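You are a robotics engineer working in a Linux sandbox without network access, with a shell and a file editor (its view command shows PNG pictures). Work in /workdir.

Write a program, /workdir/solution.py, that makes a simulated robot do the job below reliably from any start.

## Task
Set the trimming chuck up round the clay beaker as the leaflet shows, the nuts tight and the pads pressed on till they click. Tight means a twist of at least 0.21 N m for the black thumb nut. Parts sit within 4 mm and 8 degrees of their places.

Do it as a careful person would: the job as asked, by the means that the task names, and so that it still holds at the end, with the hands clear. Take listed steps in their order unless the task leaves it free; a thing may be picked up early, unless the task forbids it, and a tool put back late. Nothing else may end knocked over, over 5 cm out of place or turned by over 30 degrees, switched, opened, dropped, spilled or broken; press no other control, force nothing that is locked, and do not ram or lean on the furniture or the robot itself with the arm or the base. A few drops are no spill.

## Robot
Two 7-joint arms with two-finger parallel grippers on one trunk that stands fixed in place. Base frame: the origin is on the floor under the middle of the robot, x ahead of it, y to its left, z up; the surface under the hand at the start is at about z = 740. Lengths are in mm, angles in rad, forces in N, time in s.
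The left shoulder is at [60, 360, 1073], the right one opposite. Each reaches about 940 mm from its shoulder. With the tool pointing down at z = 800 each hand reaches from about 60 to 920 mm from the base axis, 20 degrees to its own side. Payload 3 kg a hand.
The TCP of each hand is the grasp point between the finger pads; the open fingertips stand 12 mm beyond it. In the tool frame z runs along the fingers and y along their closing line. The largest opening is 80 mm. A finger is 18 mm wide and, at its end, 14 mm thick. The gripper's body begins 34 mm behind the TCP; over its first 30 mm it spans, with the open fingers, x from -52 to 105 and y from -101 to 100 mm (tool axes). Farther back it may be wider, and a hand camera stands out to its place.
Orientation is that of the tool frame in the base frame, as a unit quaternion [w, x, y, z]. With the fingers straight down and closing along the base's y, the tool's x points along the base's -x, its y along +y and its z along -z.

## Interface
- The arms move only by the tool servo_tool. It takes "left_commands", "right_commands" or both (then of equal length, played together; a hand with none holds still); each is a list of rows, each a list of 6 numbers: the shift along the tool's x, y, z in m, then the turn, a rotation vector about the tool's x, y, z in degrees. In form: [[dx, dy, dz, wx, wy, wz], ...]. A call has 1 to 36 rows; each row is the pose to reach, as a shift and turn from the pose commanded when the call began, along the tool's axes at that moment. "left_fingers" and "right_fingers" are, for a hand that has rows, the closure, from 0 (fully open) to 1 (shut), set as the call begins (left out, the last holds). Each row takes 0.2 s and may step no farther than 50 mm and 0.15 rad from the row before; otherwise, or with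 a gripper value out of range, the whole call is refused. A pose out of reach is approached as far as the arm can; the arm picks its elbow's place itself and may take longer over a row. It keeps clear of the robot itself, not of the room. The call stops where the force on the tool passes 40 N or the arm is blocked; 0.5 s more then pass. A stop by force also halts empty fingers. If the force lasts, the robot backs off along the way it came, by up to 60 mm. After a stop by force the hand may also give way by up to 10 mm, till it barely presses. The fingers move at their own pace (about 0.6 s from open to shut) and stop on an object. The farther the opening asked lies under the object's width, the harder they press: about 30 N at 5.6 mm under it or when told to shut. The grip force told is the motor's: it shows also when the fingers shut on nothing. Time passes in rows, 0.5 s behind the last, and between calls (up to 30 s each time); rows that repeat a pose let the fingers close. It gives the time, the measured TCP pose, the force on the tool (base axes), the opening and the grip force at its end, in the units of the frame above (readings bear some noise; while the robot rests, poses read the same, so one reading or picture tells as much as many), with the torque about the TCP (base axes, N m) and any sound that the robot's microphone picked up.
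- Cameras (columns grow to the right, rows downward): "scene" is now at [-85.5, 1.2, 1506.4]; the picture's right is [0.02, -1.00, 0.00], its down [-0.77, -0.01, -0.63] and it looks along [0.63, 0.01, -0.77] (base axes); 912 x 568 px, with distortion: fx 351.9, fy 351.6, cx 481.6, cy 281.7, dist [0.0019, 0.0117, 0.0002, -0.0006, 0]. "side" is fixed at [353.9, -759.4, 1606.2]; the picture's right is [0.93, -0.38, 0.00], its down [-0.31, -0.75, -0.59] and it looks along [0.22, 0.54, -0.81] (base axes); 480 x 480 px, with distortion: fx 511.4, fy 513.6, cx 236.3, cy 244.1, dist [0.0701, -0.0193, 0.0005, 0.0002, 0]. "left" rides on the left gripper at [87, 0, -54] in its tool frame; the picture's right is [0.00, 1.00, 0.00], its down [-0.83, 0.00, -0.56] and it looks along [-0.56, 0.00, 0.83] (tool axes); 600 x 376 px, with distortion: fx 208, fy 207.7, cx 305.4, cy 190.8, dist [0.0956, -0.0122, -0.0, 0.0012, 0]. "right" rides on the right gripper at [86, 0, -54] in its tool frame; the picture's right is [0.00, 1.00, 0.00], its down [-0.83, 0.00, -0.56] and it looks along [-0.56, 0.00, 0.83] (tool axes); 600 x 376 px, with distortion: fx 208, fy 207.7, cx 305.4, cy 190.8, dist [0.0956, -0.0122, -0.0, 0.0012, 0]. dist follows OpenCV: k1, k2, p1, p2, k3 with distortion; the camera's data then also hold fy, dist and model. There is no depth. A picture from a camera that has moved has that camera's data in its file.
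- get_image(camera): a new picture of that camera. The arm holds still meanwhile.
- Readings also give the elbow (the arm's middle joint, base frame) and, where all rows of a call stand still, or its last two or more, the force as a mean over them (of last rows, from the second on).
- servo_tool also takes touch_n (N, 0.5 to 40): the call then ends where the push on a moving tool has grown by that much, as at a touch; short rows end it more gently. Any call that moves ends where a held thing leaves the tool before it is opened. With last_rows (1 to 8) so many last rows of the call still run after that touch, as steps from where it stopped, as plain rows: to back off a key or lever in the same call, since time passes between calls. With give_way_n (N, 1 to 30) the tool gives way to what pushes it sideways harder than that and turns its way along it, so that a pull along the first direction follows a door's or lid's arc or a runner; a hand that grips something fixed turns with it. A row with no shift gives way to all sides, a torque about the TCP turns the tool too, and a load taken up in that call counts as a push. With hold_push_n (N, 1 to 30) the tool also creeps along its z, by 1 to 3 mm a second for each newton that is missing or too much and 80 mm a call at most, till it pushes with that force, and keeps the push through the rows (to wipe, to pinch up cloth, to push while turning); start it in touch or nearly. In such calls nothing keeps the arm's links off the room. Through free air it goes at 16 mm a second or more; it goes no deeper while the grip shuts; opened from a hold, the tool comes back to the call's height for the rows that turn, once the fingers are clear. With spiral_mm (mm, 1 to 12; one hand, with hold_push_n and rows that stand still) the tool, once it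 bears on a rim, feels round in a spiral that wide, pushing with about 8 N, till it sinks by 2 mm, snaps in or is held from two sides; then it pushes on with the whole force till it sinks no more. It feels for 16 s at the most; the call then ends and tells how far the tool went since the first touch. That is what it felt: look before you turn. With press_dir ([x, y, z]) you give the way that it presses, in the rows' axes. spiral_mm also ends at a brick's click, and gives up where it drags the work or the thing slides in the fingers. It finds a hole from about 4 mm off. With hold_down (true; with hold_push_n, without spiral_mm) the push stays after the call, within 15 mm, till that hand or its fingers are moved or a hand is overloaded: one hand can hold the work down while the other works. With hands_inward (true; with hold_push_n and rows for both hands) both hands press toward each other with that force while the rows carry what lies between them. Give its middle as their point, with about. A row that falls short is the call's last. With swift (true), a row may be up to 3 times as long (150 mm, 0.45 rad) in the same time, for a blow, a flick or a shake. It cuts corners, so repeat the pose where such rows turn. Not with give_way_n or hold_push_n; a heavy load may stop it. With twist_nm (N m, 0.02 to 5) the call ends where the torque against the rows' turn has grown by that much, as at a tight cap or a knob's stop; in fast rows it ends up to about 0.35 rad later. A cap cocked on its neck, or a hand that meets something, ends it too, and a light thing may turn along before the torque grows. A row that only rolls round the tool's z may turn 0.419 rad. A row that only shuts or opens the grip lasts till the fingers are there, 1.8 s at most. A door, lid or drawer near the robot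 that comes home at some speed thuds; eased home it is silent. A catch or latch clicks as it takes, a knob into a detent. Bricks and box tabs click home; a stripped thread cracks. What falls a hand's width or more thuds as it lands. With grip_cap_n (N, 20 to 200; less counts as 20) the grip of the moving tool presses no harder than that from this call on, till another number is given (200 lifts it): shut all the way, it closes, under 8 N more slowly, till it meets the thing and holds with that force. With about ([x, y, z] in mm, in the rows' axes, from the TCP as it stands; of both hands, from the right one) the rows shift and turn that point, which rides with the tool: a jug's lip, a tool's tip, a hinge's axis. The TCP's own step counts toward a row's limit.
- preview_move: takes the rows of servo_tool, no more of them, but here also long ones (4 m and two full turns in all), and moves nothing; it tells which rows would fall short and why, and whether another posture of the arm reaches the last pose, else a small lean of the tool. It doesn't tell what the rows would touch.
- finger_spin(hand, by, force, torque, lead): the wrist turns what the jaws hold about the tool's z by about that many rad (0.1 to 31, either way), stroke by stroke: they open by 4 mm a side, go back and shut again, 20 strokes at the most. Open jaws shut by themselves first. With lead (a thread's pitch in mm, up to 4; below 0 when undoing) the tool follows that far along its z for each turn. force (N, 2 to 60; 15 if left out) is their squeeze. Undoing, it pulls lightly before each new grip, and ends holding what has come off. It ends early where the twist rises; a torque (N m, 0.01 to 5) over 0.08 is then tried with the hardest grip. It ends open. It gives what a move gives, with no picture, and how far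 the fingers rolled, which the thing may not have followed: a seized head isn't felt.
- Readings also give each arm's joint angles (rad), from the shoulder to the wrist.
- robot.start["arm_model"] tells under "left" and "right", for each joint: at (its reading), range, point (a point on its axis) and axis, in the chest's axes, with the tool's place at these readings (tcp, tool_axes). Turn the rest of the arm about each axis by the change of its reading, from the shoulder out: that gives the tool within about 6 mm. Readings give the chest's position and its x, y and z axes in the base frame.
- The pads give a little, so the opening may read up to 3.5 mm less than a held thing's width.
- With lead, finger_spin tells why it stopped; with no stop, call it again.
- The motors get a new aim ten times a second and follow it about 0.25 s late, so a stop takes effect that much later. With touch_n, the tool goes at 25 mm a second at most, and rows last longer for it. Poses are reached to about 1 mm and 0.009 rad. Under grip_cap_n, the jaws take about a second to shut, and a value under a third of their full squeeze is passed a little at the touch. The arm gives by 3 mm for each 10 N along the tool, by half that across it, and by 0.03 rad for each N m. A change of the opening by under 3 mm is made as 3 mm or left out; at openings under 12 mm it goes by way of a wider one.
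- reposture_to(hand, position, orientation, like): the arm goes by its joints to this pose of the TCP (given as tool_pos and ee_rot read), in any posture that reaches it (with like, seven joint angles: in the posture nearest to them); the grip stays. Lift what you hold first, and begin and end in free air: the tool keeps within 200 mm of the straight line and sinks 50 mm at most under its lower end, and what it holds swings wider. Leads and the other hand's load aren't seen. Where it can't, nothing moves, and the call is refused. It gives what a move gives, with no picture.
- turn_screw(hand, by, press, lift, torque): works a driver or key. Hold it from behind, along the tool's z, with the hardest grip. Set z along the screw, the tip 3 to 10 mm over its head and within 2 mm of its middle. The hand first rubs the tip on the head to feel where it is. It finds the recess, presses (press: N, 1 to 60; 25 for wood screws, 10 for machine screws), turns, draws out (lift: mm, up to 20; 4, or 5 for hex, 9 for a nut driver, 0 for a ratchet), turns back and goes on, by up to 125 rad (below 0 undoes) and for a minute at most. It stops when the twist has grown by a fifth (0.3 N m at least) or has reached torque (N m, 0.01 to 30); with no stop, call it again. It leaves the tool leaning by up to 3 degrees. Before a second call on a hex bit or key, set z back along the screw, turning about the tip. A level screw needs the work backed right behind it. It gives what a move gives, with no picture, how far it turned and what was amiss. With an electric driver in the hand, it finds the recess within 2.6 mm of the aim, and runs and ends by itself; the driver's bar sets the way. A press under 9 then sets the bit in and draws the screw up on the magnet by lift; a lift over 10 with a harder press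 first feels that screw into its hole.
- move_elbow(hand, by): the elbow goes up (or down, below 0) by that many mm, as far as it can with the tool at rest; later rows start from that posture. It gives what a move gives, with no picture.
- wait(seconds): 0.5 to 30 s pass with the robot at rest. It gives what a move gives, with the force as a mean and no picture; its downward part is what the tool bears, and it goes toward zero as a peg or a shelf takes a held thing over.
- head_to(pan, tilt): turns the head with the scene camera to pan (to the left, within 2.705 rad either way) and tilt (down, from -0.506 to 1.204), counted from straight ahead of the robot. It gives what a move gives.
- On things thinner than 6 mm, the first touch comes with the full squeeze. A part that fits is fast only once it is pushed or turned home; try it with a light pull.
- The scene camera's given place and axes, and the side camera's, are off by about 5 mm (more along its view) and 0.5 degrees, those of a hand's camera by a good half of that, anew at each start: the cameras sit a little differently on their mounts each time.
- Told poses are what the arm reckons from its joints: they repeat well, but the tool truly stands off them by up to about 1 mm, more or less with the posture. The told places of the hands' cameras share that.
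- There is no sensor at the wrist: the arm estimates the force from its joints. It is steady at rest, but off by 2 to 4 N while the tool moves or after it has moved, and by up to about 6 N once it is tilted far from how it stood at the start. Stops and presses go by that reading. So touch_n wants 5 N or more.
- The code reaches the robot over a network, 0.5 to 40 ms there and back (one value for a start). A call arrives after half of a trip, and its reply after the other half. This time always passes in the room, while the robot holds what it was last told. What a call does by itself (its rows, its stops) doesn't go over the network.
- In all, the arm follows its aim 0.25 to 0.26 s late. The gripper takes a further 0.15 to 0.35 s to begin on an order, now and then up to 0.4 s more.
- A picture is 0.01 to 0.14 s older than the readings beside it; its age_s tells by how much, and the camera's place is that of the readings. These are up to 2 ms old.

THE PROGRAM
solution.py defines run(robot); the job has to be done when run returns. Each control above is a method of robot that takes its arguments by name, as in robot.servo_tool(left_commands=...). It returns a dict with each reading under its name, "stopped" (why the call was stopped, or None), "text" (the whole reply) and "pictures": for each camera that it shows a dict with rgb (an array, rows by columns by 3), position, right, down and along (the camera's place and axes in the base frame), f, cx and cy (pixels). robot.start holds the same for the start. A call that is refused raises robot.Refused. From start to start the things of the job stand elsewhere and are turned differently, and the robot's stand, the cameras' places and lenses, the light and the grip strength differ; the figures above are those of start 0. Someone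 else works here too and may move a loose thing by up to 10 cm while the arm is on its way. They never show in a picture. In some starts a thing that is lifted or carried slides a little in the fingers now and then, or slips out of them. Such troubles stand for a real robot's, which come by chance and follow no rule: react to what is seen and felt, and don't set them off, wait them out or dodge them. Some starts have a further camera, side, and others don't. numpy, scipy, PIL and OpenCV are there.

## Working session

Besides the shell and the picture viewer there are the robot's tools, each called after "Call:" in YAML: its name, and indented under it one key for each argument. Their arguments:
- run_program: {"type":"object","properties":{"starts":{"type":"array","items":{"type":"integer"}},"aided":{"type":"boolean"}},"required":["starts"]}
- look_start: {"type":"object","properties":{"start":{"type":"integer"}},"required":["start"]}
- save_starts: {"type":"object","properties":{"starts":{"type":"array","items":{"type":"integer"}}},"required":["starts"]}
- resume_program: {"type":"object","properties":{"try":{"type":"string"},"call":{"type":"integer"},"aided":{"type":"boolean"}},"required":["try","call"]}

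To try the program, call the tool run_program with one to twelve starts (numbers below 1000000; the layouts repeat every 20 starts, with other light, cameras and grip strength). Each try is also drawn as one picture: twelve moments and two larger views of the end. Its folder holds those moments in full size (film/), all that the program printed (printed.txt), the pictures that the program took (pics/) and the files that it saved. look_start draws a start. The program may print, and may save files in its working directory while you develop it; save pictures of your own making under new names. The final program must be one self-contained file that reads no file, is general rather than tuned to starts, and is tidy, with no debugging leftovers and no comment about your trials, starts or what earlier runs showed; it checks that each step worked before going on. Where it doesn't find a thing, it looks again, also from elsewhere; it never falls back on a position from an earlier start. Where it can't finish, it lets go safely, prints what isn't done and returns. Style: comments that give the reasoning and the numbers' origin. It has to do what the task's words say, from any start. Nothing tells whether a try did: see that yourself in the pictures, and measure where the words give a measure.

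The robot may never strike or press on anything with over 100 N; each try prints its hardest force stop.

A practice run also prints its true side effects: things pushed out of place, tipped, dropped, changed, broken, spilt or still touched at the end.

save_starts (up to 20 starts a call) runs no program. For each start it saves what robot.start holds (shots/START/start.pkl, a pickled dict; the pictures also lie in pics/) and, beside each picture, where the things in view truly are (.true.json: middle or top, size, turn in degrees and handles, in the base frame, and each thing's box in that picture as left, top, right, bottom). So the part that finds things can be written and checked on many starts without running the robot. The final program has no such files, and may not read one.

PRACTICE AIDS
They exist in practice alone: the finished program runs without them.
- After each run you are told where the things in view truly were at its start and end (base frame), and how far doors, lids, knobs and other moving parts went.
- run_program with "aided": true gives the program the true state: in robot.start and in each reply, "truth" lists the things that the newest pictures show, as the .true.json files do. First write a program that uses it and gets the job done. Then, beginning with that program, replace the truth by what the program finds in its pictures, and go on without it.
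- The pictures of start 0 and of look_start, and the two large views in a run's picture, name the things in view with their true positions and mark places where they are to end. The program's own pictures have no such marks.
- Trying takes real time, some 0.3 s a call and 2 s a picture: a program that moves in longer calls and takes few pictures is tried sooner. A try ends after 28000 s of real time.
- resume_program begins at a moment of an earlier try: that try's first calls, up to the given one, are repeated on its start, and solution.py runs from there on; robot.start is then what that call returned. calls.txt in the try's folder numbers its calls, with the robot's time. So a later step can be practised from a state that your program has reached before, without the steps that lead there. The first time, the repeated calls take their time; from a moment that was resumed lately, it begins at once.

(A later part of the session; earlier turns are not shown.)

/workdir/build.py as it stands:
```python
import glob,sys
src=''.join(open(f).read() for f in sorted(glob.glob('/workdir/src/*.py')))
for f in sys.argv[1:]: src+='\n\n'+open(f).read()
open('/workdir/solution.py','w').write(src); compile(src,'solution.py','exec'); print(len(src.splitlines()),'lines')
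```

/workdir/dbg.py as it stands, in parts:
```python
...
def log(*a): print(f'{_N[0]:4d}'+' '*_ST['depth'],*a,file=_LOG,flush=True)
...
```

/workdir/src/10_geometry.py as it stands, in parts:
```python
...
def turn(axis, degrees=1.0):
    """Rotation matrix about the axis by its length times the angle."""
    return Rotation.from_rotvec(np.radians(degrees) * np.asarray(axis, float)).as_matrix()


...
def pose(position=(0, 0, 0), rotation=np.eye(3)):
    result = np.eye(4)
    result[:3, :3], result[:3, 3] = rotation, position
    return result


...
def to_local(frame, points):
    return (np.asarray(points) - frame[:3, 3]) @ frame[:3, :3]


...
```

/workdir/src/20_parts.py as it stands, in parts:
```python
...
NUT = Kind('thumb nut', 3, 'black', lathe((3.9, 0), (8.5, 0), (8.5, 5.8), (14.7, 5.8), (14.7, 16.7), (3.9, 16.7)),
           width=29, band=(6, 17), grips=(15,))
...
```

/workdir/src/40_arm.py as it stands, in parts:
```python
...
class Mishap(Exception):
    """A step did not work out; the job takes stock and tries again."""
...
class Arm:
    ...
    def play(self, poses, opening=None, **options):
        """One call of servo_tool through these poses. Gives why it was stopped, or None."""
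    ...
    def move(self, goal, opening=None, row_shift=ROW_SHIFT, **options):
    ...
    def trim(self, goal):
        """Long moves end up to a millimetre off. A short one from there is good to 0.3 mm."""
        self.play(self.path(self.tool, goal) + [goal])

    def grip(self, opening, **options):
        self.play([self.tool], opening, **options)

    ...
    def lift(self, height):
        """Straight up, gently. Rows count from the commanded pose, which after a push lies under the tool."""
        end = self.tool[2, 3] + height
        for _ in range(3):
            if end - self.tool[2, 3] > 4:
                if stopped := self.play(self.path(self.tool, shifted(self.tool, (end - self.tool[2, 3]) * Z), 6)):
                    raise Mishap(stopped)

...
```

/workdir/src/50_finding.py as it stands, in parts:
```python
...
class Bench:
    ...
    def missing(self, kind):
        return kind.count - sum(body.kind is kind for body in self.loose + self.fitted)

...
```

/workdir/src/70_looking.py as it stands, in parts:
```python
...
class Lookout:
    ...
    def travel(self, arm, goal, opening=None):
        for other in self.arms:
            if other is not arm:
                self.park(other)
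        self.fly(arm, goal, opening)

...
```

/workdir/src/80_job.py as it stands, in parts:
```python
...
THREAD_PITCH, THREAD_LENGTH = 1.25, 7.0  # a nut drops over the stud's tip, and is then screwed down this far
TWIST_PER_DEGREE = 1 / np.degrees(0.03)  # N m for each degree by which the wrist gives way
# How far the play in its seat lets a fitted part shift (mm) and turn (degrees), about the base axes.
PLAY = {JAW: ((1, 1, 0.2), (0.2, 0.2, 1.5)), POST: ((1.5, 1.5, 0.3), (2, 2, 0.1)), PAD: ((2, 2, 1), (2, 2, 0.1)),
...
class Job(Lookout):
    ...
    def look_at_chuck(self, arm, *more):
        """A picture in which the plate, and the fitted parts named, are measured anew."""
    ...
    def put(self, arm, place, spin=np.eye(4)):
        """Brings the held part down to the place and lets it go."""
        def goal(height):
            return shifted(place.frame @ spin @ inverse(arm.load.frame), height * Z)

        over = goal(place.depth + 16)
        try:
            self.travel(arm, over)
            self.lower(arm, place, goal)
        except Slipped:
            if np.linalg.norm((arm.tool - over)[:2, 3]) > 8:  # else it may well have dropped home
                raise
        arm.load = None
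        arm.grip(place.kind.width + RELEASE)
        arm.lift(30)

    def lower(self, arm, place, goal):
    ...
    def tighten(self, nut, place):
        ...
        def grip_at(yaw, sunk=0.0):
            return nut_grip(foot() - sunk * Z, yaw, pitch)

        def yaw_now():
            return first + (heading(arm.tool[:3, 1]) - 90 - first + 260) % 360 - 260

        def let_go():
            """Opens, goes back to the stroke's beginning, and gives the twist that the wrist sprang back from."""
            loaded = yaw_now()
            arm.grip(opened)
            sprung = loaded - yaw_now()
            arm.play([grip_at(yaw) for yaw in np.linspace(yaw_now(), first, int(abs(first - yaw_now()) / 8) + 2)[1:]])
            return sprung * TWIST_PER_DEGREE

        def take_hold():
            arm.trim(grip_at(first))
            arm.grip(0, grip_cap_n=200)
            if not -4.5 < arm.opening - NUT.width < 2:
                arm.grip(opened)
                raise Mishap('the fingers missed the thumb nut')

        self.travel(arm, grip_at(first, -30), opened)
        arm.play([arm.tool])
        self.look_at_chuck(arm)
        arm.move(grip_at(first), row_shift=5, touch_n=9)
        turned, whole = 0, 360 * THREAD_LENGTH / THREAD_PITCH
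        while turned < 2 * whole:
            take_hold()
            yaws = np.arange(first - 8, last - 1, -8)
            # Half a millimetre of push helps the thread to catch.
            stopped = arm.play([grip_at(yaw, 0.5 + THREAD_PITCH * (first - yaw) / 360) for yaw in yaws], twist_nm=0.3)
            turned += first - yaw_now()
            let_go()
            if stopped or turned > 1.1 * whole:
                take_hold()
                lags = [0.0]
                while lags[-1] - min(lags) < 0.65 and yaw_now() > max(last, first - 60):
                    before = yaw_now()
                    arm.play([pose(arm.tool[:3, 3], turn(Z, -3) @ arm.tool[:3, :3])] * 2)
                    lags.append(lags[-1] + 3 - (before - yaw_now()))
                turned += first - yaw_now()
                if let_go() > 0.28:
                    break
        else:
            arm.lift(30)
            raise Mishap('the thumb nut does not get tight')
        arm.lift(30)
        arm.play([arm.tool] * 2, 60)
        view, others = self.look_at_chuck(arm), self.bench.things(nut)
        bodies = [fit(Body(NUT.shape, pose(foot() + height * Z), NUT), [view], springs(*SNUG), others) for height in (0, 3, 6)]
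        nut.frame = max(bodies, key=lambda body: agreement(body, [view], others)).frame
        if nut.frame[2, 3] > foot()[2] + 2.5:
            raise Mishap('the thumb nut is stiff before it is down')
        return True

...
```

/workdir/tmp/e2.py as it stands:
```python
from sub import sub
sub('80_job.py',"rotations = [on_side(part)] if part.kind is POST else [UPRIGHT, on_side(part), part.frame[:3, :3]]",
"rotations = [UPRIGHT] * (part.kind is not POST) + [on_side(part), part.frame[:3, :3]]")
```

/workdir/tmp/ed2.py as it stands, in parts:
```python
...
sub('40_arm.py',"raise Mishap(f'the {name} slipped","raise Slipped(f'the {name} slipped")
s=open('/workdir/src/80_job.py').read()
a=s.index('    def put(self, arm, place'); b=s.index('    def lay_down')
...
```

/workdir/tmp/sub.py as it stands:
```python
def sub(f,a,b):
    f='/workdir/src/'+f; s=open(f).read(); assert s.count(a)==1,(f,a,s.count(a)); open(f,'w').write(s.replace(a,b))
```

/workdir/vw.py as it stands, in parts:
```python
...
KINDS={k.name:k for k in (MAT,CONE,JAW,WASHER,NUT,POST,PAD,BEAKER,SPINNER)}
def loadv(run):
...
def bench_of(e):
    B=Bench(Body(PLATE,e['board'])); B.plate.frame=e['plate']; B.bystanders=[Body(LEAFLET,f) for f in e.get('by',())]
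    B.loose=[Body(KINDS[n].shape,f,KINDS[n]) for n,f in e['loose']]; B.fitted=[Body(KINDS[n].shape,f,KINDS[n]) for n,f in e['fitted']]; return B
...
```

```bash
cd /workdir && cp -r src keep/src10 && cat > tmp/e1.py <<'EOF'
from sub import sub
s=open('/workdir/src/80_job.py').read()
a=s.index('        def let_go():'); b=s.index('        arm.lift(30)\n        arm.play([arm.tool] * 2, 60)')
new='''        def take_hold():
            arm.trim(grip_at(first))
            arm.grip(0, grip_cap_n=200)
            if not -4.5 < arm.opening - NUT.width < 2:
                arm.grip(opened)
                raise Mishap('the fingers missed the thumb nut')

        def let_go():
            turns.append(first - yaw_now())
            arm.grip(opened)
            arm.play([grip_at(yaw) for yaw in np.linspace(yaw_now(), first, int(abs(turns[-1]) / 8) + 2)[1:]])

        def spin():
            """One quick stroke. Gives whether the twist seemed to rise; that reading is too rough to be relied on."""
            take_hold()
            # Half a millimetre of push helps the thread to catch.
            rows = [grip_at(yaw, 0.5 + THREAD_PITCH * (first - yaw) / 360) for yaw in np.arange(first - 8, last - 1, -8)]
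            stopped = arm.play(rows, twist_nm=0.3)
            let_go()
            return stopped

        def nudge():
            """Turns on by three degrees, and gives by how much the wrist stayed behind."""
            before = yaw_now()
            arm.play([pose(arm.tool[:3, 3], turn(Z, -3) @ arm.tool[:3, :3])] * 2)
            return 3 - (before - yaw_now())

        def resists():
            """Turns slowly till the wrist falls behind, if it does. Part of that is play, so a firm twist follows."""
            take_hold()
            lag = 0
            while lag < TIGHT_LAG and yaw_now() > max(last + 12, first - 60):
                lag = max(lag + nudge(), 0)
            for _ in range(4 if lag >= TIGHT_LAG else 0):
                nudge()
            let_go()
            return lag >= TIGHT_LAG

        self.travel(arm, grip_at(first, -30), opened)
        arm.play([arm.tool])
        self.look_at_chuck(arm)
        arm.move(grip_at(first), row_shift=5, touch_n=9)
        turns, whole = [], 360 * THREAD_LENGTH / THREAD_PITCH
        while not ((spin() or sum(turns) > 1.1 * whole) and resists() and resists()):
            if sum(turns) > 2 * whole or len(turns) > 100:
                arm.lift(30)
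                raise Mishap('the thumb nut does not get tight')
'''
open('/workdir/src/80_job.py','w').write(s[:a]+new+s[b:])
sub('80_job.py',"TWIST_PER_DEGREE = 1 / np.degrees(0.03)  # N m for each degree by which the wrist gives way\n",
"TIGHT_LAG = np.degrees(0.03 * 0.21) + 0.3  # the wrist gives by 0.03 rad for each N m, and has some play besides\n")
EOF
./py tmp/e1.py && ./py build.py dbg.py; for s in 120 123 127 129 132 136 138 121 122; do echo == $s; grep -n "INJECT\|slipped\|take_stock\|Unfinished" runs/028_start$s/log.txt | cut -c1-150 | tail -8; done
```

```text
2121 lines
== 120
611: 466 > take_stock
796: 597   INJECT washer d3 [ 524.1 -171.8  881.1]
816: 610 > take_stock
1442:1154   INJECT post d20 [ 627.8 -179.7  924.4]
1463:1168 > take_stock
1519:1214 > take_stock
1710:1371  > take_stock
1838:1490  !! Unfinished('the post can not be gripped where it lies')
== 123
1110: 890 > take_stock
1157: 930   INJECT post d91 [ 753.6 -165.2  924.1]
1163: 933 > take_stock
1246: 997   INJECT post d114 [ 727.5 -209.2  924.5]
1252:1000 > take_stock
1337:1065    INJECT post d93 [ 691.2 -130.7  882.8]
1344:1068 > take_stock
1432:1148  !! Unfinished('the post can not be gripped where it lies')
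== 127
447: 338   INJECT washer d77 [ 757.4 -222.1  872. ]
469: 353 > take_stock
1202: 966   !! Slipped('the post slipped out of the fingers')
1203: 966  !! Slipped('the post slipped out of the fingers')
1204: 966 > take_stock
1244: 999   INJECT post d177 [ 805.  -263.7  924.5]
1250:1002 > take_stock
1344:1086  !! Unfinished('the post can not be gripped where it lies')
== 129
27:  23 > take_stock
726: 562 > take_stock
1239:1019   INJECT post d52 [544.  -87.9 924.2]
1261:1034 > take_stock
1389:1152  !! Unfinished('the post can not be gripped where it lies')
== 132
1556:1245 > take_stock
1583:1264 > take_stock
1627:1298 > take_stock
1654:1317 > take_stock
1679:1334 > take_stock
1703:1351 > take_stock
1727:1368 > take_stock
1729:1368  !! Unfinished('the post can not be gripped where it lies')
== 136
496: 379 > take_stock
751: 574   INJECT thumb nut d3 [ 517.3 -157.2  872.3]
1024: 816   INJECT post d353 [ 654.9 -318.9  900.7]
1030: 819 > take_stock
1147: 905   INJECT post d3 [545.7 -39.6 883.4]
1167: 918 > take_stock
1277:1018  > take_stock
1368:1102  !! Unfinished('the post can not be gripped where it lies')
== 138
27:  23 > take_stock
374: 289   INJECT jaw d25 [560.6 102.9 886. ]
395: 303 > take_stock
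1085: 853   INJECT post d71 [608.1 -17.2 924.6]
1107: 868 > take_stock
1235: 986  !! Unfinished('the post can not be gripped where it lies')
== 121
1447:1170   INJECT post d78 [648.   85.4 930.8]
1453:1173 > take_stock
1662:1332    INJECT pad d244 [682.8  24.3 893.9]
1685:1348  > take_stock
1830:1458    INJECT pad d21 [660.6 -41.2 894.5]
1853:1474  > take_stock
1927:1533   !! Unfinished('the pad can not be gripped where it lies')
1928:1533  !! Unfinished('the pad can not be gripped where it lies')
== 122
256: 207   INJECT cork mat d50 [527.1 143.9 883.8]
276: 220 > take_stock
396: 309   INJECT jaw d174 [670.1 277.3 885.5]
402: 312 > take_stock
559: 426   INJECT washer d69 [ 655.5 -121.9  871. ]
582: 442 > take_stock
672: 513   INJECT washer d3 [566.5 105.4 860.9]
685: 520  !! Unfinished('the washer can not be gripped where it lies')
```

```bash
cd /workdir && ls -t tmp/*.py | head -40; sed -n 1261,1390p runs/028_start129/log.txt | grep -v " \. servo\| \. move_" | cut -c1-170; ls runs/028_start129; ./py -c "
from vw import *
E=loadv('028_start129'); e=E[list(E)[-1]]
for t in e['truth']: print(t)
" | cut -c1-260
```

```text
tmp/e1.py
tmp/tw2.py
tmp/tw.py
tmp/sl.py
tmp/g1.py
tmp/h5.py
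tmp/e2.py
tmp/h4.py
tmp/h3.py
tmp/h2.py
tmp/h1.py
tmp/lp.py
tmp/p7.py
tmp/e5.py
tmp/s2.py
tmp/e4.py
tmp/s1.py
tmp/e3.py
tmp/t1.py
tmp/p6.py
tmp/p5.py
tmp/p4.py
tmp/p3.py
tmp/p2.py
tmp/p1.py
tmp/ed5.py
tmp/r2.py
tmp/insp.py
tmp/r1.py
tmp/m3.py
tmp/ed4.py
tmp/m1.py
tmp/m2.py
tmp/ed3.py
tmp/ed2.py
tmp/c2.py
tmp/c1.py
tmp/ed1.py
tmp/b1.py
tmp/d10.py
1034 > take_stock
1038  . pic 116 left
1041  . pic 117 left
1044  . pic 118 left
1048  . pic 119 right
1051  . pic 120 right
1054  . pic 121 right
1054  > inspect post[539.6 -21.8 784.5] t92
1058   . pic 122 right
1063   . pic 123 right
1063   = 0.29 post[539.6 -21.8 784.5] t92
1068  . pic 124 right
1071  . pic 125 right
1074  . pic 126 right
1078  . pic 127 left
1081  . pic 128 left
1084  . pic 129 left
1084  > inspect post[470.4  75.8 786.9] t89
1089   . pic 130 right
1092   . pic 131 right
1092   = 0.27 post[470.4  75.8 786.9] t89
1096  . pic 132 right
1099  . pic 133 right
1102  . pic 134 right
1106  . pic 135 left
1109  . pic 136 left
1112  . pic 137 left
1112  > inspect post[578.7   3.  784.8] t89
1117   . pic 138 right
1122   . pic 139 right
1122   = 0.29 post[578.7   3.  784.8] t89
1126  . pic 140 right
1129  . pic 141 right
1132  . pic 142 right
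1136  . pic 143 left
1139  . pic 144 left
1142  . pic 145 left
1142  > inspect post[576.1   2.4 786.6] t90
1147   . pic 146 right
1152   . pic 147 right
1152   = 0.36 post[575.4   2.9 788.7] t82
1152 > move_toward post@[494.2  61.9 781.1]
1152  !! Unfinished('the post can not be gripped where it lies')
calls.txt
film
film.png
log.txt
pics
printed.txt
solution.py
views.pkl
views80.pkl
{'name': 'chuck plate', 'centre': [515.0, 24.0, 789.0], 'size': [240.0, 240.0, 74.0], 'yaw': -91.0, 'tilt': 0, 'foot_top_z': [752.0, 825.0]}
{'name': 'chuck jaw', 'centre': [479.0, -37.0, 791.0], 'size': [81.0, 28.0, 18.0], 'yaw': -121.0, 'tilt': 0, 'foot_top_z': [782.0, 800.0]}
{'name': 'nylon washer', 'centre': [469.0, 106.0, 802.0], 'size': [24.0, 23.0, 4.0], 'yaw': -91.0, 'tilt': 0, 'foot_top_z': [800.0, 804.0]}
{'name': 'steel chuck post', 'centre': [558.0, 24.0, 817.0], 'size': [10.0, 10.0, 70.0], 'yaw': -91.0, 'tilt': 0, 'foot_top_z': [782.0, 852.0]}
{'name': 'chuck jaw', 'centre': [587.0, 24.0, 791.0], 'size': [81.0, 28.0, 18.0], 'yaw': -1.0, 'tilt': 0, 'foot_top_z': [782.0, 800.0]}
{'name': 'nylon washer', 'centre': [467.0, -57.0, 802.0], 'size': [24.0, 23.0, 4.0], 'yaw': -46.0, 'tilt': 0, 'foot_top_z': [800.0, 804.0]}
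{'name': 'steel chuck post', 'centre': [605.0, -220.0, 787.0], 'size': [10.0, 10.0, 70.0], 'yaw': -90.0, 'tilt': 0, 'foot_top_z': [752.0, 822.0]}
{'name': 'chuck jaw', 'centre': [480.0, 87.0, 791.0], 'size': [81.0, 28.0, 18.0], 'yaw': 120.0, 'tilt': 0, 'foot_top_z': [782.0, 800.0]}
{'name': 'nylon washer', 'centre': [609.0, 23.0, 802.0], 'size': [24.0, 23.0, 4.0], 'yaw': -91.0, 'tilt': 0, 'foot_top_z': [800.0, 804.0]}
{'name': 'steel chuck post', 'centre': [541.0, -20.0, 793.0], 'size': [10.0, 10.0, 70.0], 'yaw': -5.0, 'tilt': 80, 'foot_top_z': [780.0, 805.0]}
{'name': 'cork mat', 'centre': [514.0, 25.0, 788.0], 'size': [58.0, 55.0, 12.0], 'yaw': -174.0, 'tilt': 0, 'foot_top_z': [782.0, 794.0]}
{'name': 'wooden centring cone', 'centre': [514.0, 25.0, 813.0], 'size': [45.0, 43.0, 38.0], 'yaw': -170.0, 'tilt': 0, 'foot_top_z': [794.0, 832.0]}
{'name': 'upturned clay beaker', 'centre': [370.0, 306.0, 796.0], 'size': [57.0, 57.0, 88.0], 'yaw': 59.0, 'tilt': 0, 'foot_top_z': [752.0, 840.0]}
{'name': 'brass trimming spinner', 'centre': [365.0, -24.0, 762.0], 'size': [29.0, 29.0, 20.0], 'yaw': 171.0, 'tilt': 0, 'foot_top_z': [752.0, 772.0]}
{'name': 'black thumb nut', 'centre': [609.0, 23.0, 816.0], 'size': [30.0, 30.0, 17.0], 'yaw': 79.0, 'tilt': 0, 'foot_top_z': [808.0, 825.0]}
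{'name': 'rubber pad', 'centre': [380.0, -145.0, 765.0], 'size': [23.0, 23.0, 26.0], 'yaw': 90.0, 'tilt': 0, 'foot_top_z': [752.0, 778.0]}
```

```bash
cd /workdir && cat tmp/lp.py; cat dev.py; cat src/10_geometry.py
```

```text
import glob,re
for f in sorted(glob.glob('runs/0[12][0-9]_*/log.txt')):
    L=open(f).read().split('\n')
    for i,l in enumerate(L):
        m=re.search(r'> take (\w+) post at \[(.*?)\] cost ([\d.]+) lean (\d+) b (\d+)',l)
        if m and int(m.group(4))>28 and int(m.group(5))<70:
            out='?'; grip=''
            for j in range(i+1,min(i+200,len(L))):
                if 'grip_cap' in L[j] and not grip: grip=re.search(r'\[.*?\] F \[.*?\].*? w[\d.]+',L[j]).group(0)
                if '!!' in L[j] or 'INJECT' in L[j] or '> confirm' in L[j]: out=L[j].strip()[:60]; break
            holds=[re.search(r'\[.*?\]',x).group(0) for x in L[i:j] if ' hold ' in x]
            print(f[5:17],l[:4],m.group(2),'lean',m.group(4),'b',m.group(5),grip,'|',out,len(holds),holds[:1])
import glob,pickle,sys,time
import numpy as np
np.set_printoptions(precision=2,suppress=True,linewidth=160)
import os
_here=os.path.dirname(os.path.abspath(__file__))
for _f in sorted(glob.glob(_here+'/'+os.environ.get('SRC','src')+'/*.py')): exec(compile(open(_f).read(),_f,'exec'))
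from mont import mont
def load(s): return pickle.load(open(f'{_here}/data/{s}.pkl','rb'))
def qpose(p,q): return pose(p,Rotation.from_quat([q[1],q[2],q[3],q[0]]).as_matrix())
def draw(view,bodies,others=(),sc=4,pad=12,gamma=0.8,box=None):
    uvs=[view.project(to_world(b.frame,b.shape.edges()[view.visible_edges(b,others),:3])) for b in bodies]
    a=np.vstack(uvs)
    if len(a)==0: a=view.centre[None]
    lo=np.maximum(a.min(0)-pad,0).astype(int); hi=np.minimum(a.max(0)+pad,view.size).astype(int)
    if box is not None: lo,hi=np.array(box[:2]),np.array(box[2:])
    im=(255*(view.rgb[lo[1]:hi[1],lo[0]:hi[0],::-1]/255)**gamma).astype(np.uint8)
    if sc<0: sc=-sc/max(hi-lo)
    im=cv2.resize(im,None,fx=sc,fy=sc,interpolation=cv2.INTER_CUBIC)
    for uv in uvs:
        for p in (uv-lo+0.5)*sc-0.5: cv2.circle(im,tuple(np.round(p*8).astype(int)),5,(0,255,0),-1,cv2.LINE_AA,3)
    return im[::-1,::-1].copy()
class FakeRobot:
    def __init__(s,d): s.start=dict(d['start']); s.start['pictures']={}
def setup(s,h):
    d=load(s); L=[e for e in d['log'] if e['cam']==h]
    ms=[inverse(qpose(e['pos'],e['rot']))@told_camera(e['pic']) for e in L]
    M=pose(np.mean([m[:3,3] for m in ms],0),Rotation.from_matrix([m[:3,:3] for m in ms]).mean().as_matrix())
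    V=[]
    for e in L:
        v=View(e['pic'],told_camera(e['pic'])@inverse(M),M,e['opening']); v.tag=e['tag']; v.extra=e['extra']; V.append(v)
    return d,V,M
MO=pickle.load(open(_here+'/data/mounts.pkl','rb'))
def views(s,h):
    d,V,M=setup(s,h)
    for v in V: v.frame=v.tool@MO[s,h][0]
    return d,V
def arms(s):
    st=pickle.load(open(f'{_here}/shots/{s}/start.pkl','rb')); r=type('R',(),dict(start=st))
    return [Arm(r,h) for h in('left','right')]
import collections
import functools
import itertools

import cv2
import numpy as np
from scipy import linalg, ndimage, spatial, stats
from scipy.spatial.transform import Rotation

# ----------------------------------------------------------------------------
# Geometry. Lengths are in mm, angles in degrees; a pose is a 4 x 4 matrix.
# ----------------------------------------------------------------------------

X, Y, Z = np.eye(3)


def unit(v):
    return v / np.maximum(np.linalg.norm(v, axis=-1, keepdims=True), 1e-9)


def turn(axis, degrees=1.0):
    """Rotation matrix about the axis by its length times the angle."""
    return Rotation.from_rotvec(np.radians(degrees) * np.asarray(axis, float)).as_matrix()


def turn_vector(matrix):
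    return np.degrees(Rotation.from_matrix(matrix).as_rotvec())


def angle(a, b):
    return np.degrees(np.arccos(np.clip(np.sum(unit(a) * unit(b), -1), -1, 1)))


def heading(v):
    return np.degrees(np.arctan2(v[..., 1], v[..., 0]))


def swing(a, b):
    """The shortest rotation that takes direction a to direction b."""
    axis = np.cross(a, b)
    if np.linalg.norm(axis) < 1e-6:
        axis = np.cross(a, X if abs(a[0]) < 0.9 else Y)
    return turn(unit(axis), angle(a, b))


def pose(position=(0, 0, 0), rotation=np.eye(3)):
    result = np.eye(4)
    result[:3, :3], result[:3, 3] = rotation, position
    return result


def shifted(frame, by):
    return pose(frame[:3, 3] + by, frame[:3, :3])


def inverse(frame):
    return pose(-frame[:3, 3] @ frame[:3, :3], frame[:3, :3].T)


def to_world(frame, points):
    return np.asarray(points) @ frame[:3, :3].T + frame[:3, 3]


def to_local(frame, points):
    return (np.asarray(points) - frame[:3, 3]) @ frame[:3, :3]


def steps(start, end, spacing):
    """Points in the middles of equal pieces of a line."""
    start, end = np.asarray(start, float), np.asarray(end, float)
    count = max(1, int(round(np.linalg.norm(end - start) / spacing + 0.03)))
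    return start + (np.arange(count)[:, None] + 0.5) / count * (end - start)


# An edge is kept as samples: point, tangent, the normals of its two faces, and its kind.
# A smooth edge shows only where it is the outline, a crease also where both faces are seen.
SMOOTH, CREASE = 0, 1


def edge_samples(points, tangent, first, second, kind):
    columns = [np.broadcast_to(c, points.shape) for c in (points, tangent, first, second)]
    return np.column_stack(columns + [np.full(len(points), kind)])


class Lathe:
    """A solid of revolution; its outline is a list of (radius, height), counter-clockwise."""

    GRID, MARGIN = 0.25, 12.0

    def __init__(self, outline, at=(0, 0, 0)):
        self.outline, self.at = np.array(outline, float), np.array(at, float)
        radius, heights = self.outline[:, 0].max(), self.outline[:, 1]
        self.low = self.at + (-radius, -radius, heights.min())
        self.high = self.at + (radius, radius, heights.max())
        self.table = None

    def edges(self, spacing, facets):
        start, end = self.outline, np.roll(self.outline, -1, 0)
        normals = unit((end - start)[:, ::-1] * (1, -1))

        def ring(rz, phi):
            return np.stack([rz[0] * np.cos(phi), rz[0] * np.sin(phi), rz[1] + 0 * phi], -1)

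        found = []
        for i, corner in enumerate(start):
            if corner[0] > 0:
                count = max(12, int(round(2 * np.pi * corner[0] / spacing)))
                phi = np.arange(count) * 2 * np.pi / count
                kind = CREASE if angle(normals[i - 1], normals[i]) > 25 else SMOOTH
                found.append(edge_samples(self.at + ring(corner, phi), ring((1, 0), phi + np.pi / 2),
                                          ring(normals[i - 1], phi), ring(normals[i], phi), kind))
            if normals[i, 0] > 0.3:
                half = np.pi / facets
                phi = np.arange(facets) * 2 * half
                for rz in steps(corner, end[i], spacing):
                    found.append(edge_samples(self.at + ring(rz, phi), ring(unit(end[i] - corner), phi),
                                              ring(normals[i], phi - half), ring(normals[i], phi + half), SMOOTH))
        return np.vstack(found)

    def distance(self, points):
        """Signed distance, looked up in a table over radius and height."""
        origin = np.array([0, self.outline[:, 1].min() - self.MARGIN])
        if self.table is None:
            corners = (self.outline - origin) / self.GRID
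            inside = np.zeros((corners.max(0) + self.MARGIN / self.GRID).astype(int)[::-1], np.uint8)
            cv2.fillPoly(inside, [np.round(corners).astype(np.int32)], 1)
            self.table = self.GRID * (ndimage.distance_transform_edt(1 - inside)
                                      - np.maximum(ndimage.distance_transform_edt(inside) - 1, 0))
        p = points - self.at
        cell = np.stack([p[..., 2] - origin[1], np.hypot(p[..., 0], p[..., 1])], -1) / self.GRID
        held = np.clip(np.round(cell), 0, np.array(self.table.shape) - 1)
        index = held.astype(int)
        return np.where(np.abs(cell - held).max(-1) > 1,
                        self.MARGIN + self.GRID * np.linalg.norm(cell - held, axis=-1),
                        self.table[index[..., 0], index[..., 1]])


class Block:
    """A box between two corners, in a frame of its own. Bores (x, radius) run along its z."""

    def __init__(self, low, high, frame=np.eye(4), bores=()):
        low, high = np.minimum(low, high), np.maximum(low, high)
        self.half, self.frame, self.bores = (high - low) / 2, frame @ pose((low + high) / 2), bores
        self.bore_origin = -(low + high) / 2 * X
        corners = to_world(self.frame, self.half * list(itertools.product((-1, 1), repeat=3)))
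        self.low, self.high = corners.min(0), corners.max(0)

    def edges(self, spacing, facets):
        found = []
        for along, a, b in ((X, Y, Z), (Y, Z, X), (Z, X, Y)):
            for first, second in itertools.product((a, -a), (b, -b)):
                middle, reach = (first + second) * self.half, along * self.half
                found.append(edge_samples(steps(middle - reach, middle + reach, spacing), along, first, second, CREASE))
        for (x, radius), face in itertools.product(self.bores, (Z, -Z)):
            phi = np.arange(facets // 2) * 4 * np.pi / facets
            out = np.column_stack([np.cos(phi), np.sin(phi), 0 * phi])
            rim = self.bore_origin + x * X + radius * out + face * self.half
            found.append(edge_samples(rim, np.cross(Z, out), face, face, CREASE))
        found = np.vstack(found)
        found[:, :12] = (found[:, :12].reshape(-1, 3) @ self.frame[:3, :3].T).reshape(-1, 12)
        found[:, :3] += self.frame[:3, 3]
        return found

    def distance(self, points):
        p = to_local(self.frame, points)
        over = np.abs(p) - self.half
        result = np.linalg.norm(np.maximum(over, 0), axis=-1) + np.minimum(over.max(-1), 0)
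        for x, radius in self.bores:
            result = np.maximum(result, radius - np.hypot(p[..., 0] - self.bore_origin[0] - x, p[..., 1]))
        return result

    def skin(self, spacing):
        """Points all over the surface."""
        axes = [np.linspace(-h, h, int(np.ceil(2 * h / spacing)) + 1) for h in self.half]
        points = np.stack(np.meshgrid(*axes), -1).reshape(-1, 3)
        return to_world(self.frame, points[(np.abs(points) > self.half - 1e-6).any(1)])


class Squashed:
    """A solid, narrowed along a direction to a share of its width."""

    def __init__(self, solid, direction, share):
        self.solid, self.low, self.high = solid, solid.low, solid.high
        self.matrix = np.eye(3) - (1 - share) * np.outer(direction, direction)

    def edges(self, spacing, facets):
        found = self.solid.edges(spacing, facets)
        return np.column_stack([found[:, :3] @ self.matrix, found[:, 3:]])

    def distance(self, points):
        return self.solid.distance(points @ np.linalg.inv(self.matrix))


class Heap:
    """Something crumpled, known only by the cells of a level grid that it covers. It rises from its border."""

    def __init__(self, grid, covered, slope):
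        self.low, self.cell = grid[0, 0], grid[1, 0, 0] - grid[0, 0, 0]
        self.heights = slope * self.cell * ndimage.distance_transform_edt(covered)
        self.high = grid[-1, -1] + self.heights.max() * Z

    def distance(self, points):
        p = points - self.low
        i, j = (np.clip(np.round(p[..., k] / self.cell), 0, self.heights.shape[k] - 1).astype(int) for k in (0, 1))
        return np.where(self.heights[i, j] > 0, p[..., 2] - self.heights[i, j], np.inf)


class Shape:
    """A union of solids, with samples of its edges for fitting it to pictures."""

    def __init__(self, *solids, spacing=1.5):
        self.solids, self.spacing = solids, spacing
        self.low, self.high = np.min([s.low for s in solids], 0), np.max([s.high for s in solids], 0)
        self.middle, self.radius = (self.low + self.high) / 2, np.linalg.norm(self.high - self.low) / 2
        self.sampled = {}

    def edges(self, coarse=False):
        if coarse not in self.sampled:
            spacing, facets = (2 * self.spacing, 24) if coarse else (self.spacing, 60)
            self.sampled[coarse] = np.vstack([s.edges(spacing, facets) for s in self.solids])
        return self.sampled[coarse]

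    def hulls(self):
        """For each solid, the points that span it."""
        clouds = [solid.edges(self.spacing, 12)[:, :3] for solid in self.solids]
        return [cloud[spatial.ConvexHull(cloud).vertices] for cloud in clouds]

    def distance(self, points):
        return np.min([s.distance(points) for s in self.solids], 0)


class Body:
    """A shape somewhere in the room."""

    def __init__(self, shape, frame, kind=None):
        self.shape, self.frame, self.kind = shape, frame, kind
        self.least_score = 0.42  # what pictures must give for it to count as still there
        self.either_way = kind and kind.reversible  # whether either end may become its top

    @property
    def middle(self):
        return to_world(self.frame, self.shape.middle)

    @property
    def axis(self):
        return self.frame[:3, 2]

    @property
    def skin(self):
        return to_world(self.frame, self.shape.edges(coarse=True)[:, :3])

    @property
    def top(self):
        """The middle of its upper face, if it stands upright."""
        return to_world(self.frame, self.shape.high[2] * Z)

    def distance(self, points, within=np.inf):
        """Signed distance of the points; those clearly farther off than `within` get that value."""
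        local = to_local(self.frame, points)
        near = ((local > self.shape.low - within) & (local < self.shape.high + within)).all(-1)
        result = np.full(local.shape[:-1], float(within))
        if near.any():
            result[near] = np.minimum(self.shape.distance(local[near]), within)
        return result


def clearance(points, bodies, within=15.0):
    return min([body.distance(points, within).min() for body in bodies], default=within)
```

```bash
cd /workdir && cat > tmp/lost.py <<'EOF'
"""cases of lost parts in aided runs -> /workdir/data/lost.pkl"""
from vw import *
import re
NAME={'post':'steel chuck post','washer':'nylon washer','pad':'rubber pad','thumb nut':'black thumb nut','jaw':'chuck jaw','cork mat':'cork mat','cone':'wooden centring cone','beaker':'upturned clay beaker','spinner':'brass trimming spinner'}
out=[]
for f in sorted(glob.glob('runs/02[5-9]_*/log.txt')+glob.glob('runs/03[0-9]_*/log.txt')):
    run=f.split('/')[1]; E=loadv(run)
    if not E: continue
    L=open(f).read().split('\n'); first=True
    for i,l in enumerate(L):
        if '> take_stock' not in l: continue
        if first: first=False; continue
        ind=l.index('>'); pics=[]
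        for m in L[i+1:]:
            d=len(m[4:])-len(m[4:].lstrip())+4
            if d<=ind: break
            if '. pic' in m: pics.append((int(m[:4]),d-ind))
        if len(pics)<4 or any(n not in E for n,_ in pics): continue
        groups=[[n for n,_ in g] for k,g in itertools.groupby(pics,key=lambda p:p[1]) if k==1]
        close=[n for n,d in pics if d>1]
        B=bench_of(E[pics[0][0]])
        for kind in KINDS.values():
            if B.missing(kind):
                known=[b.middle for b in B.loose+B.fitted if b.kind is kind]
                T=[t for n,_ in pics for t in (E[n]['truth'] or []) if t['name']==NAME[kind.name] and all(np.linalg.norm(t['centre']-k)>9 for k in known)]
                t=T[0] if T else None
                out.append(dict(run=run,kind=kind.name,groups=groups,close=close,truth=t))
                print(run,pics[0][0],kind.name,len(groups),t and (to_local(B.board,t['centre']).round(),t['tilt'],t['yaw']))
pickle.dump(out,open('data/lost.pkl','wb'))
EOF
./py tmp/lost.py | grep " post \| washer "
```

```text
025_start103 422 washer 1 (array([  51., -132.,    2.]), 0, -78.0)
025_start108 880 post 1 (array([  90., -300.,   35.]), 0, -89.0)
026_start102 470 washer 1 (array([ -27., -110.,   32.]), 0, -48.0)
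026_start104 1093 post 3 (array([ 16., -54.,  41.]), 79, -123.0)
026_start105 978 post 4 (array([-8., 33., 75.]), 23, -138.0)
026_start109 1108 post 1 (array([ 58., -55.,  35.]), 90, -168.0)
026_start110 440 washer 1 (array([ 74., -50.,  32.]), 0, -67.0)
026_start110 535 washer 1 (array([  15., -170.,   14.]), 0, -90.0)
026_start111 428 washer 1 (array([ -0., -62.,  32.]), 0, -117.0)
026_start111 836 washer 4 (array([  1., -62.,  32.]), 0, -117.0)
026_start115 943 post 1 (array([  78., -136.,   35.]), 0, -85.0)
026_start115 1023 post 3 (array([34., 55., 35.]), 90, 137.0)
027_start100 1020 post 1 (array([ 25., -56.,  35.]), 90, 49.0)
027_start100 1111 post 3 (array([-32.,  59.,  66.]), 123, -115.0)
027_start100 1387 post 4 (array([-21.,  37.,  65.]), 180, -94.0)
027_start107 419 washer 1 (array([ 66., -77.,  32.]), 0, -70.0)
027_start107 1045 post 1 (array([  80., -145.,    5.]), 90, -40.0)
027_start112 425 washer 1 (array([  15., -220.,   14.]), 0, -90.0)
027_start112 986 post 1 (array([ -38., -237.,    5.]), 90, 31.0)
027_start112 1026 post 1 (array([ -35., -217.,    5.]), 90, -126.0)
027_start112 1079 post 1 (array([ 45., -61.,  35.]), 90, -129.0)
027_start112 1228 post 3 (array([ 45., -61.,  35.]), 90, -129.0)
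027_start112 1584 post 1 (array([-105., -201.,    5.]), 90, 29.0)
027_start112 1876 post 1 (array([-107., -201.,    5.]), 90, -60.0)
027_start112 1995 post 1 (array([-104., -199.,    5.]), 90, -60.0)
027_start112 2053 post 1 (array([-104., -201.,    5.]), 90, -60.0)
027_start112 2278 post 4 (array([ 570.,   13., -747.]), 90, 163.0)
027_start112 2399 post 4 (array([ 570.,   13., -747.]), 90, 163.0)
027_start113 488 washer 1 (array([ 63., -94.,  32.]), 0, -90.0)
027_start113 559 washer 1 (array([-21., -63.,  50.]), 0, -124.0)
027_start114 1241 post 1 (array([  90., -244.,   35.]), 0, -90.0)
027_start117 347 washer 1 (array([  15., -220.,   14.]), 0, -89.0)
027_start117 442 washer 1 (array([  -7., -142.,    2.]), 180, 72.0)
027_start117 1121 post 1 (array([  81., -195.,   57.]), 0, -89.0)
027_start119 434 washer 1 (array([  15., -219.,   14.]), 0, -90.0)
027_start119 944 post 1 (array([  46., -170.,    5.]), 90, -144.0)
028_start120 614 washer 1 (array([-75., -59.,  32.]), 180, 123.0)
028_start120 1172 post 1 (array([ 36., -46.,  41.]), 79, -153.0)
028_start120 1217 post 4 (array([ 36., -46.,  41.]), 80, -153.0)
028_start120 1375 post 4 (array([ 36., -45.,  41.]), 80, -153.0)
028_start121 1054 post 1 (array([ 43., -56.,  35.]), 90, 15.0)
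028_start121 1176 post 2 (array([-158.,  -73.,    5.]), 90, 34.0)
028_start122 446 washer 1 (array([  57., -112.,    2.]), 180, 161.0)
028_start123 894 post 1 (array([  90., -191.,   35.]), 0, -92.0)
028_start123 936 post 1 (array([  71., -109.,   35.]), 0, -91.0)
028_start123 1003 post 1 (array([  55., -167.,    5.]), 90, -1.0)
028_start123 1071 post 3 (array([ -32., -207.,    5.]), 90, -166.0)
028_start124 892 post 1 (array([  91., -189.,   35.]), 0, -91.0)
028_start127 357 washer 1 (array([  54., -126.,    2.]), 0, -77.0)
028_start127 969 post 1 (array([  91., -190.,   35.]), 0, -149.0)
028_start127 1005 post 3 (array([  68., -129.,   20.]), 62, -156.0)
028_start129 1038 post 4 (array([ 27., -45.,  41.]), 80, -5.0)
028_start131 347 washer 1 (array([  51., -140.,    2.]), 180, 138.0)
028_start131 444 washer 1 (array([  50., -138.,    2.]), 180, 138.0)
028_start131 1005 post 2 (array([-77.,   2.,  35.]), 90, -127.0)
028_start132 911 post 2 (array([ 17., -55.,  45.]), 73, -136.0)
028_start132 996 post 3 (array([ 17., -55.,  44.]), 73, -136.0)
028_start132 1095 post 1 (array([ 17., -55.,  44.]), 73, -136.0)
028_start136 822 post 1 (array([  91., -244.,   35.]), 0, -90.0)
028_start136 921 post 4 (array([-34.,   1.,  44.]), 105, 52.0)
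028_start136 1021 post 3 (array([-34.,   1.,  44.]), 105, 52.0)
028_start138 871 post 4 (array([ 14., -38.,  58.]), 43, -92.0)
```

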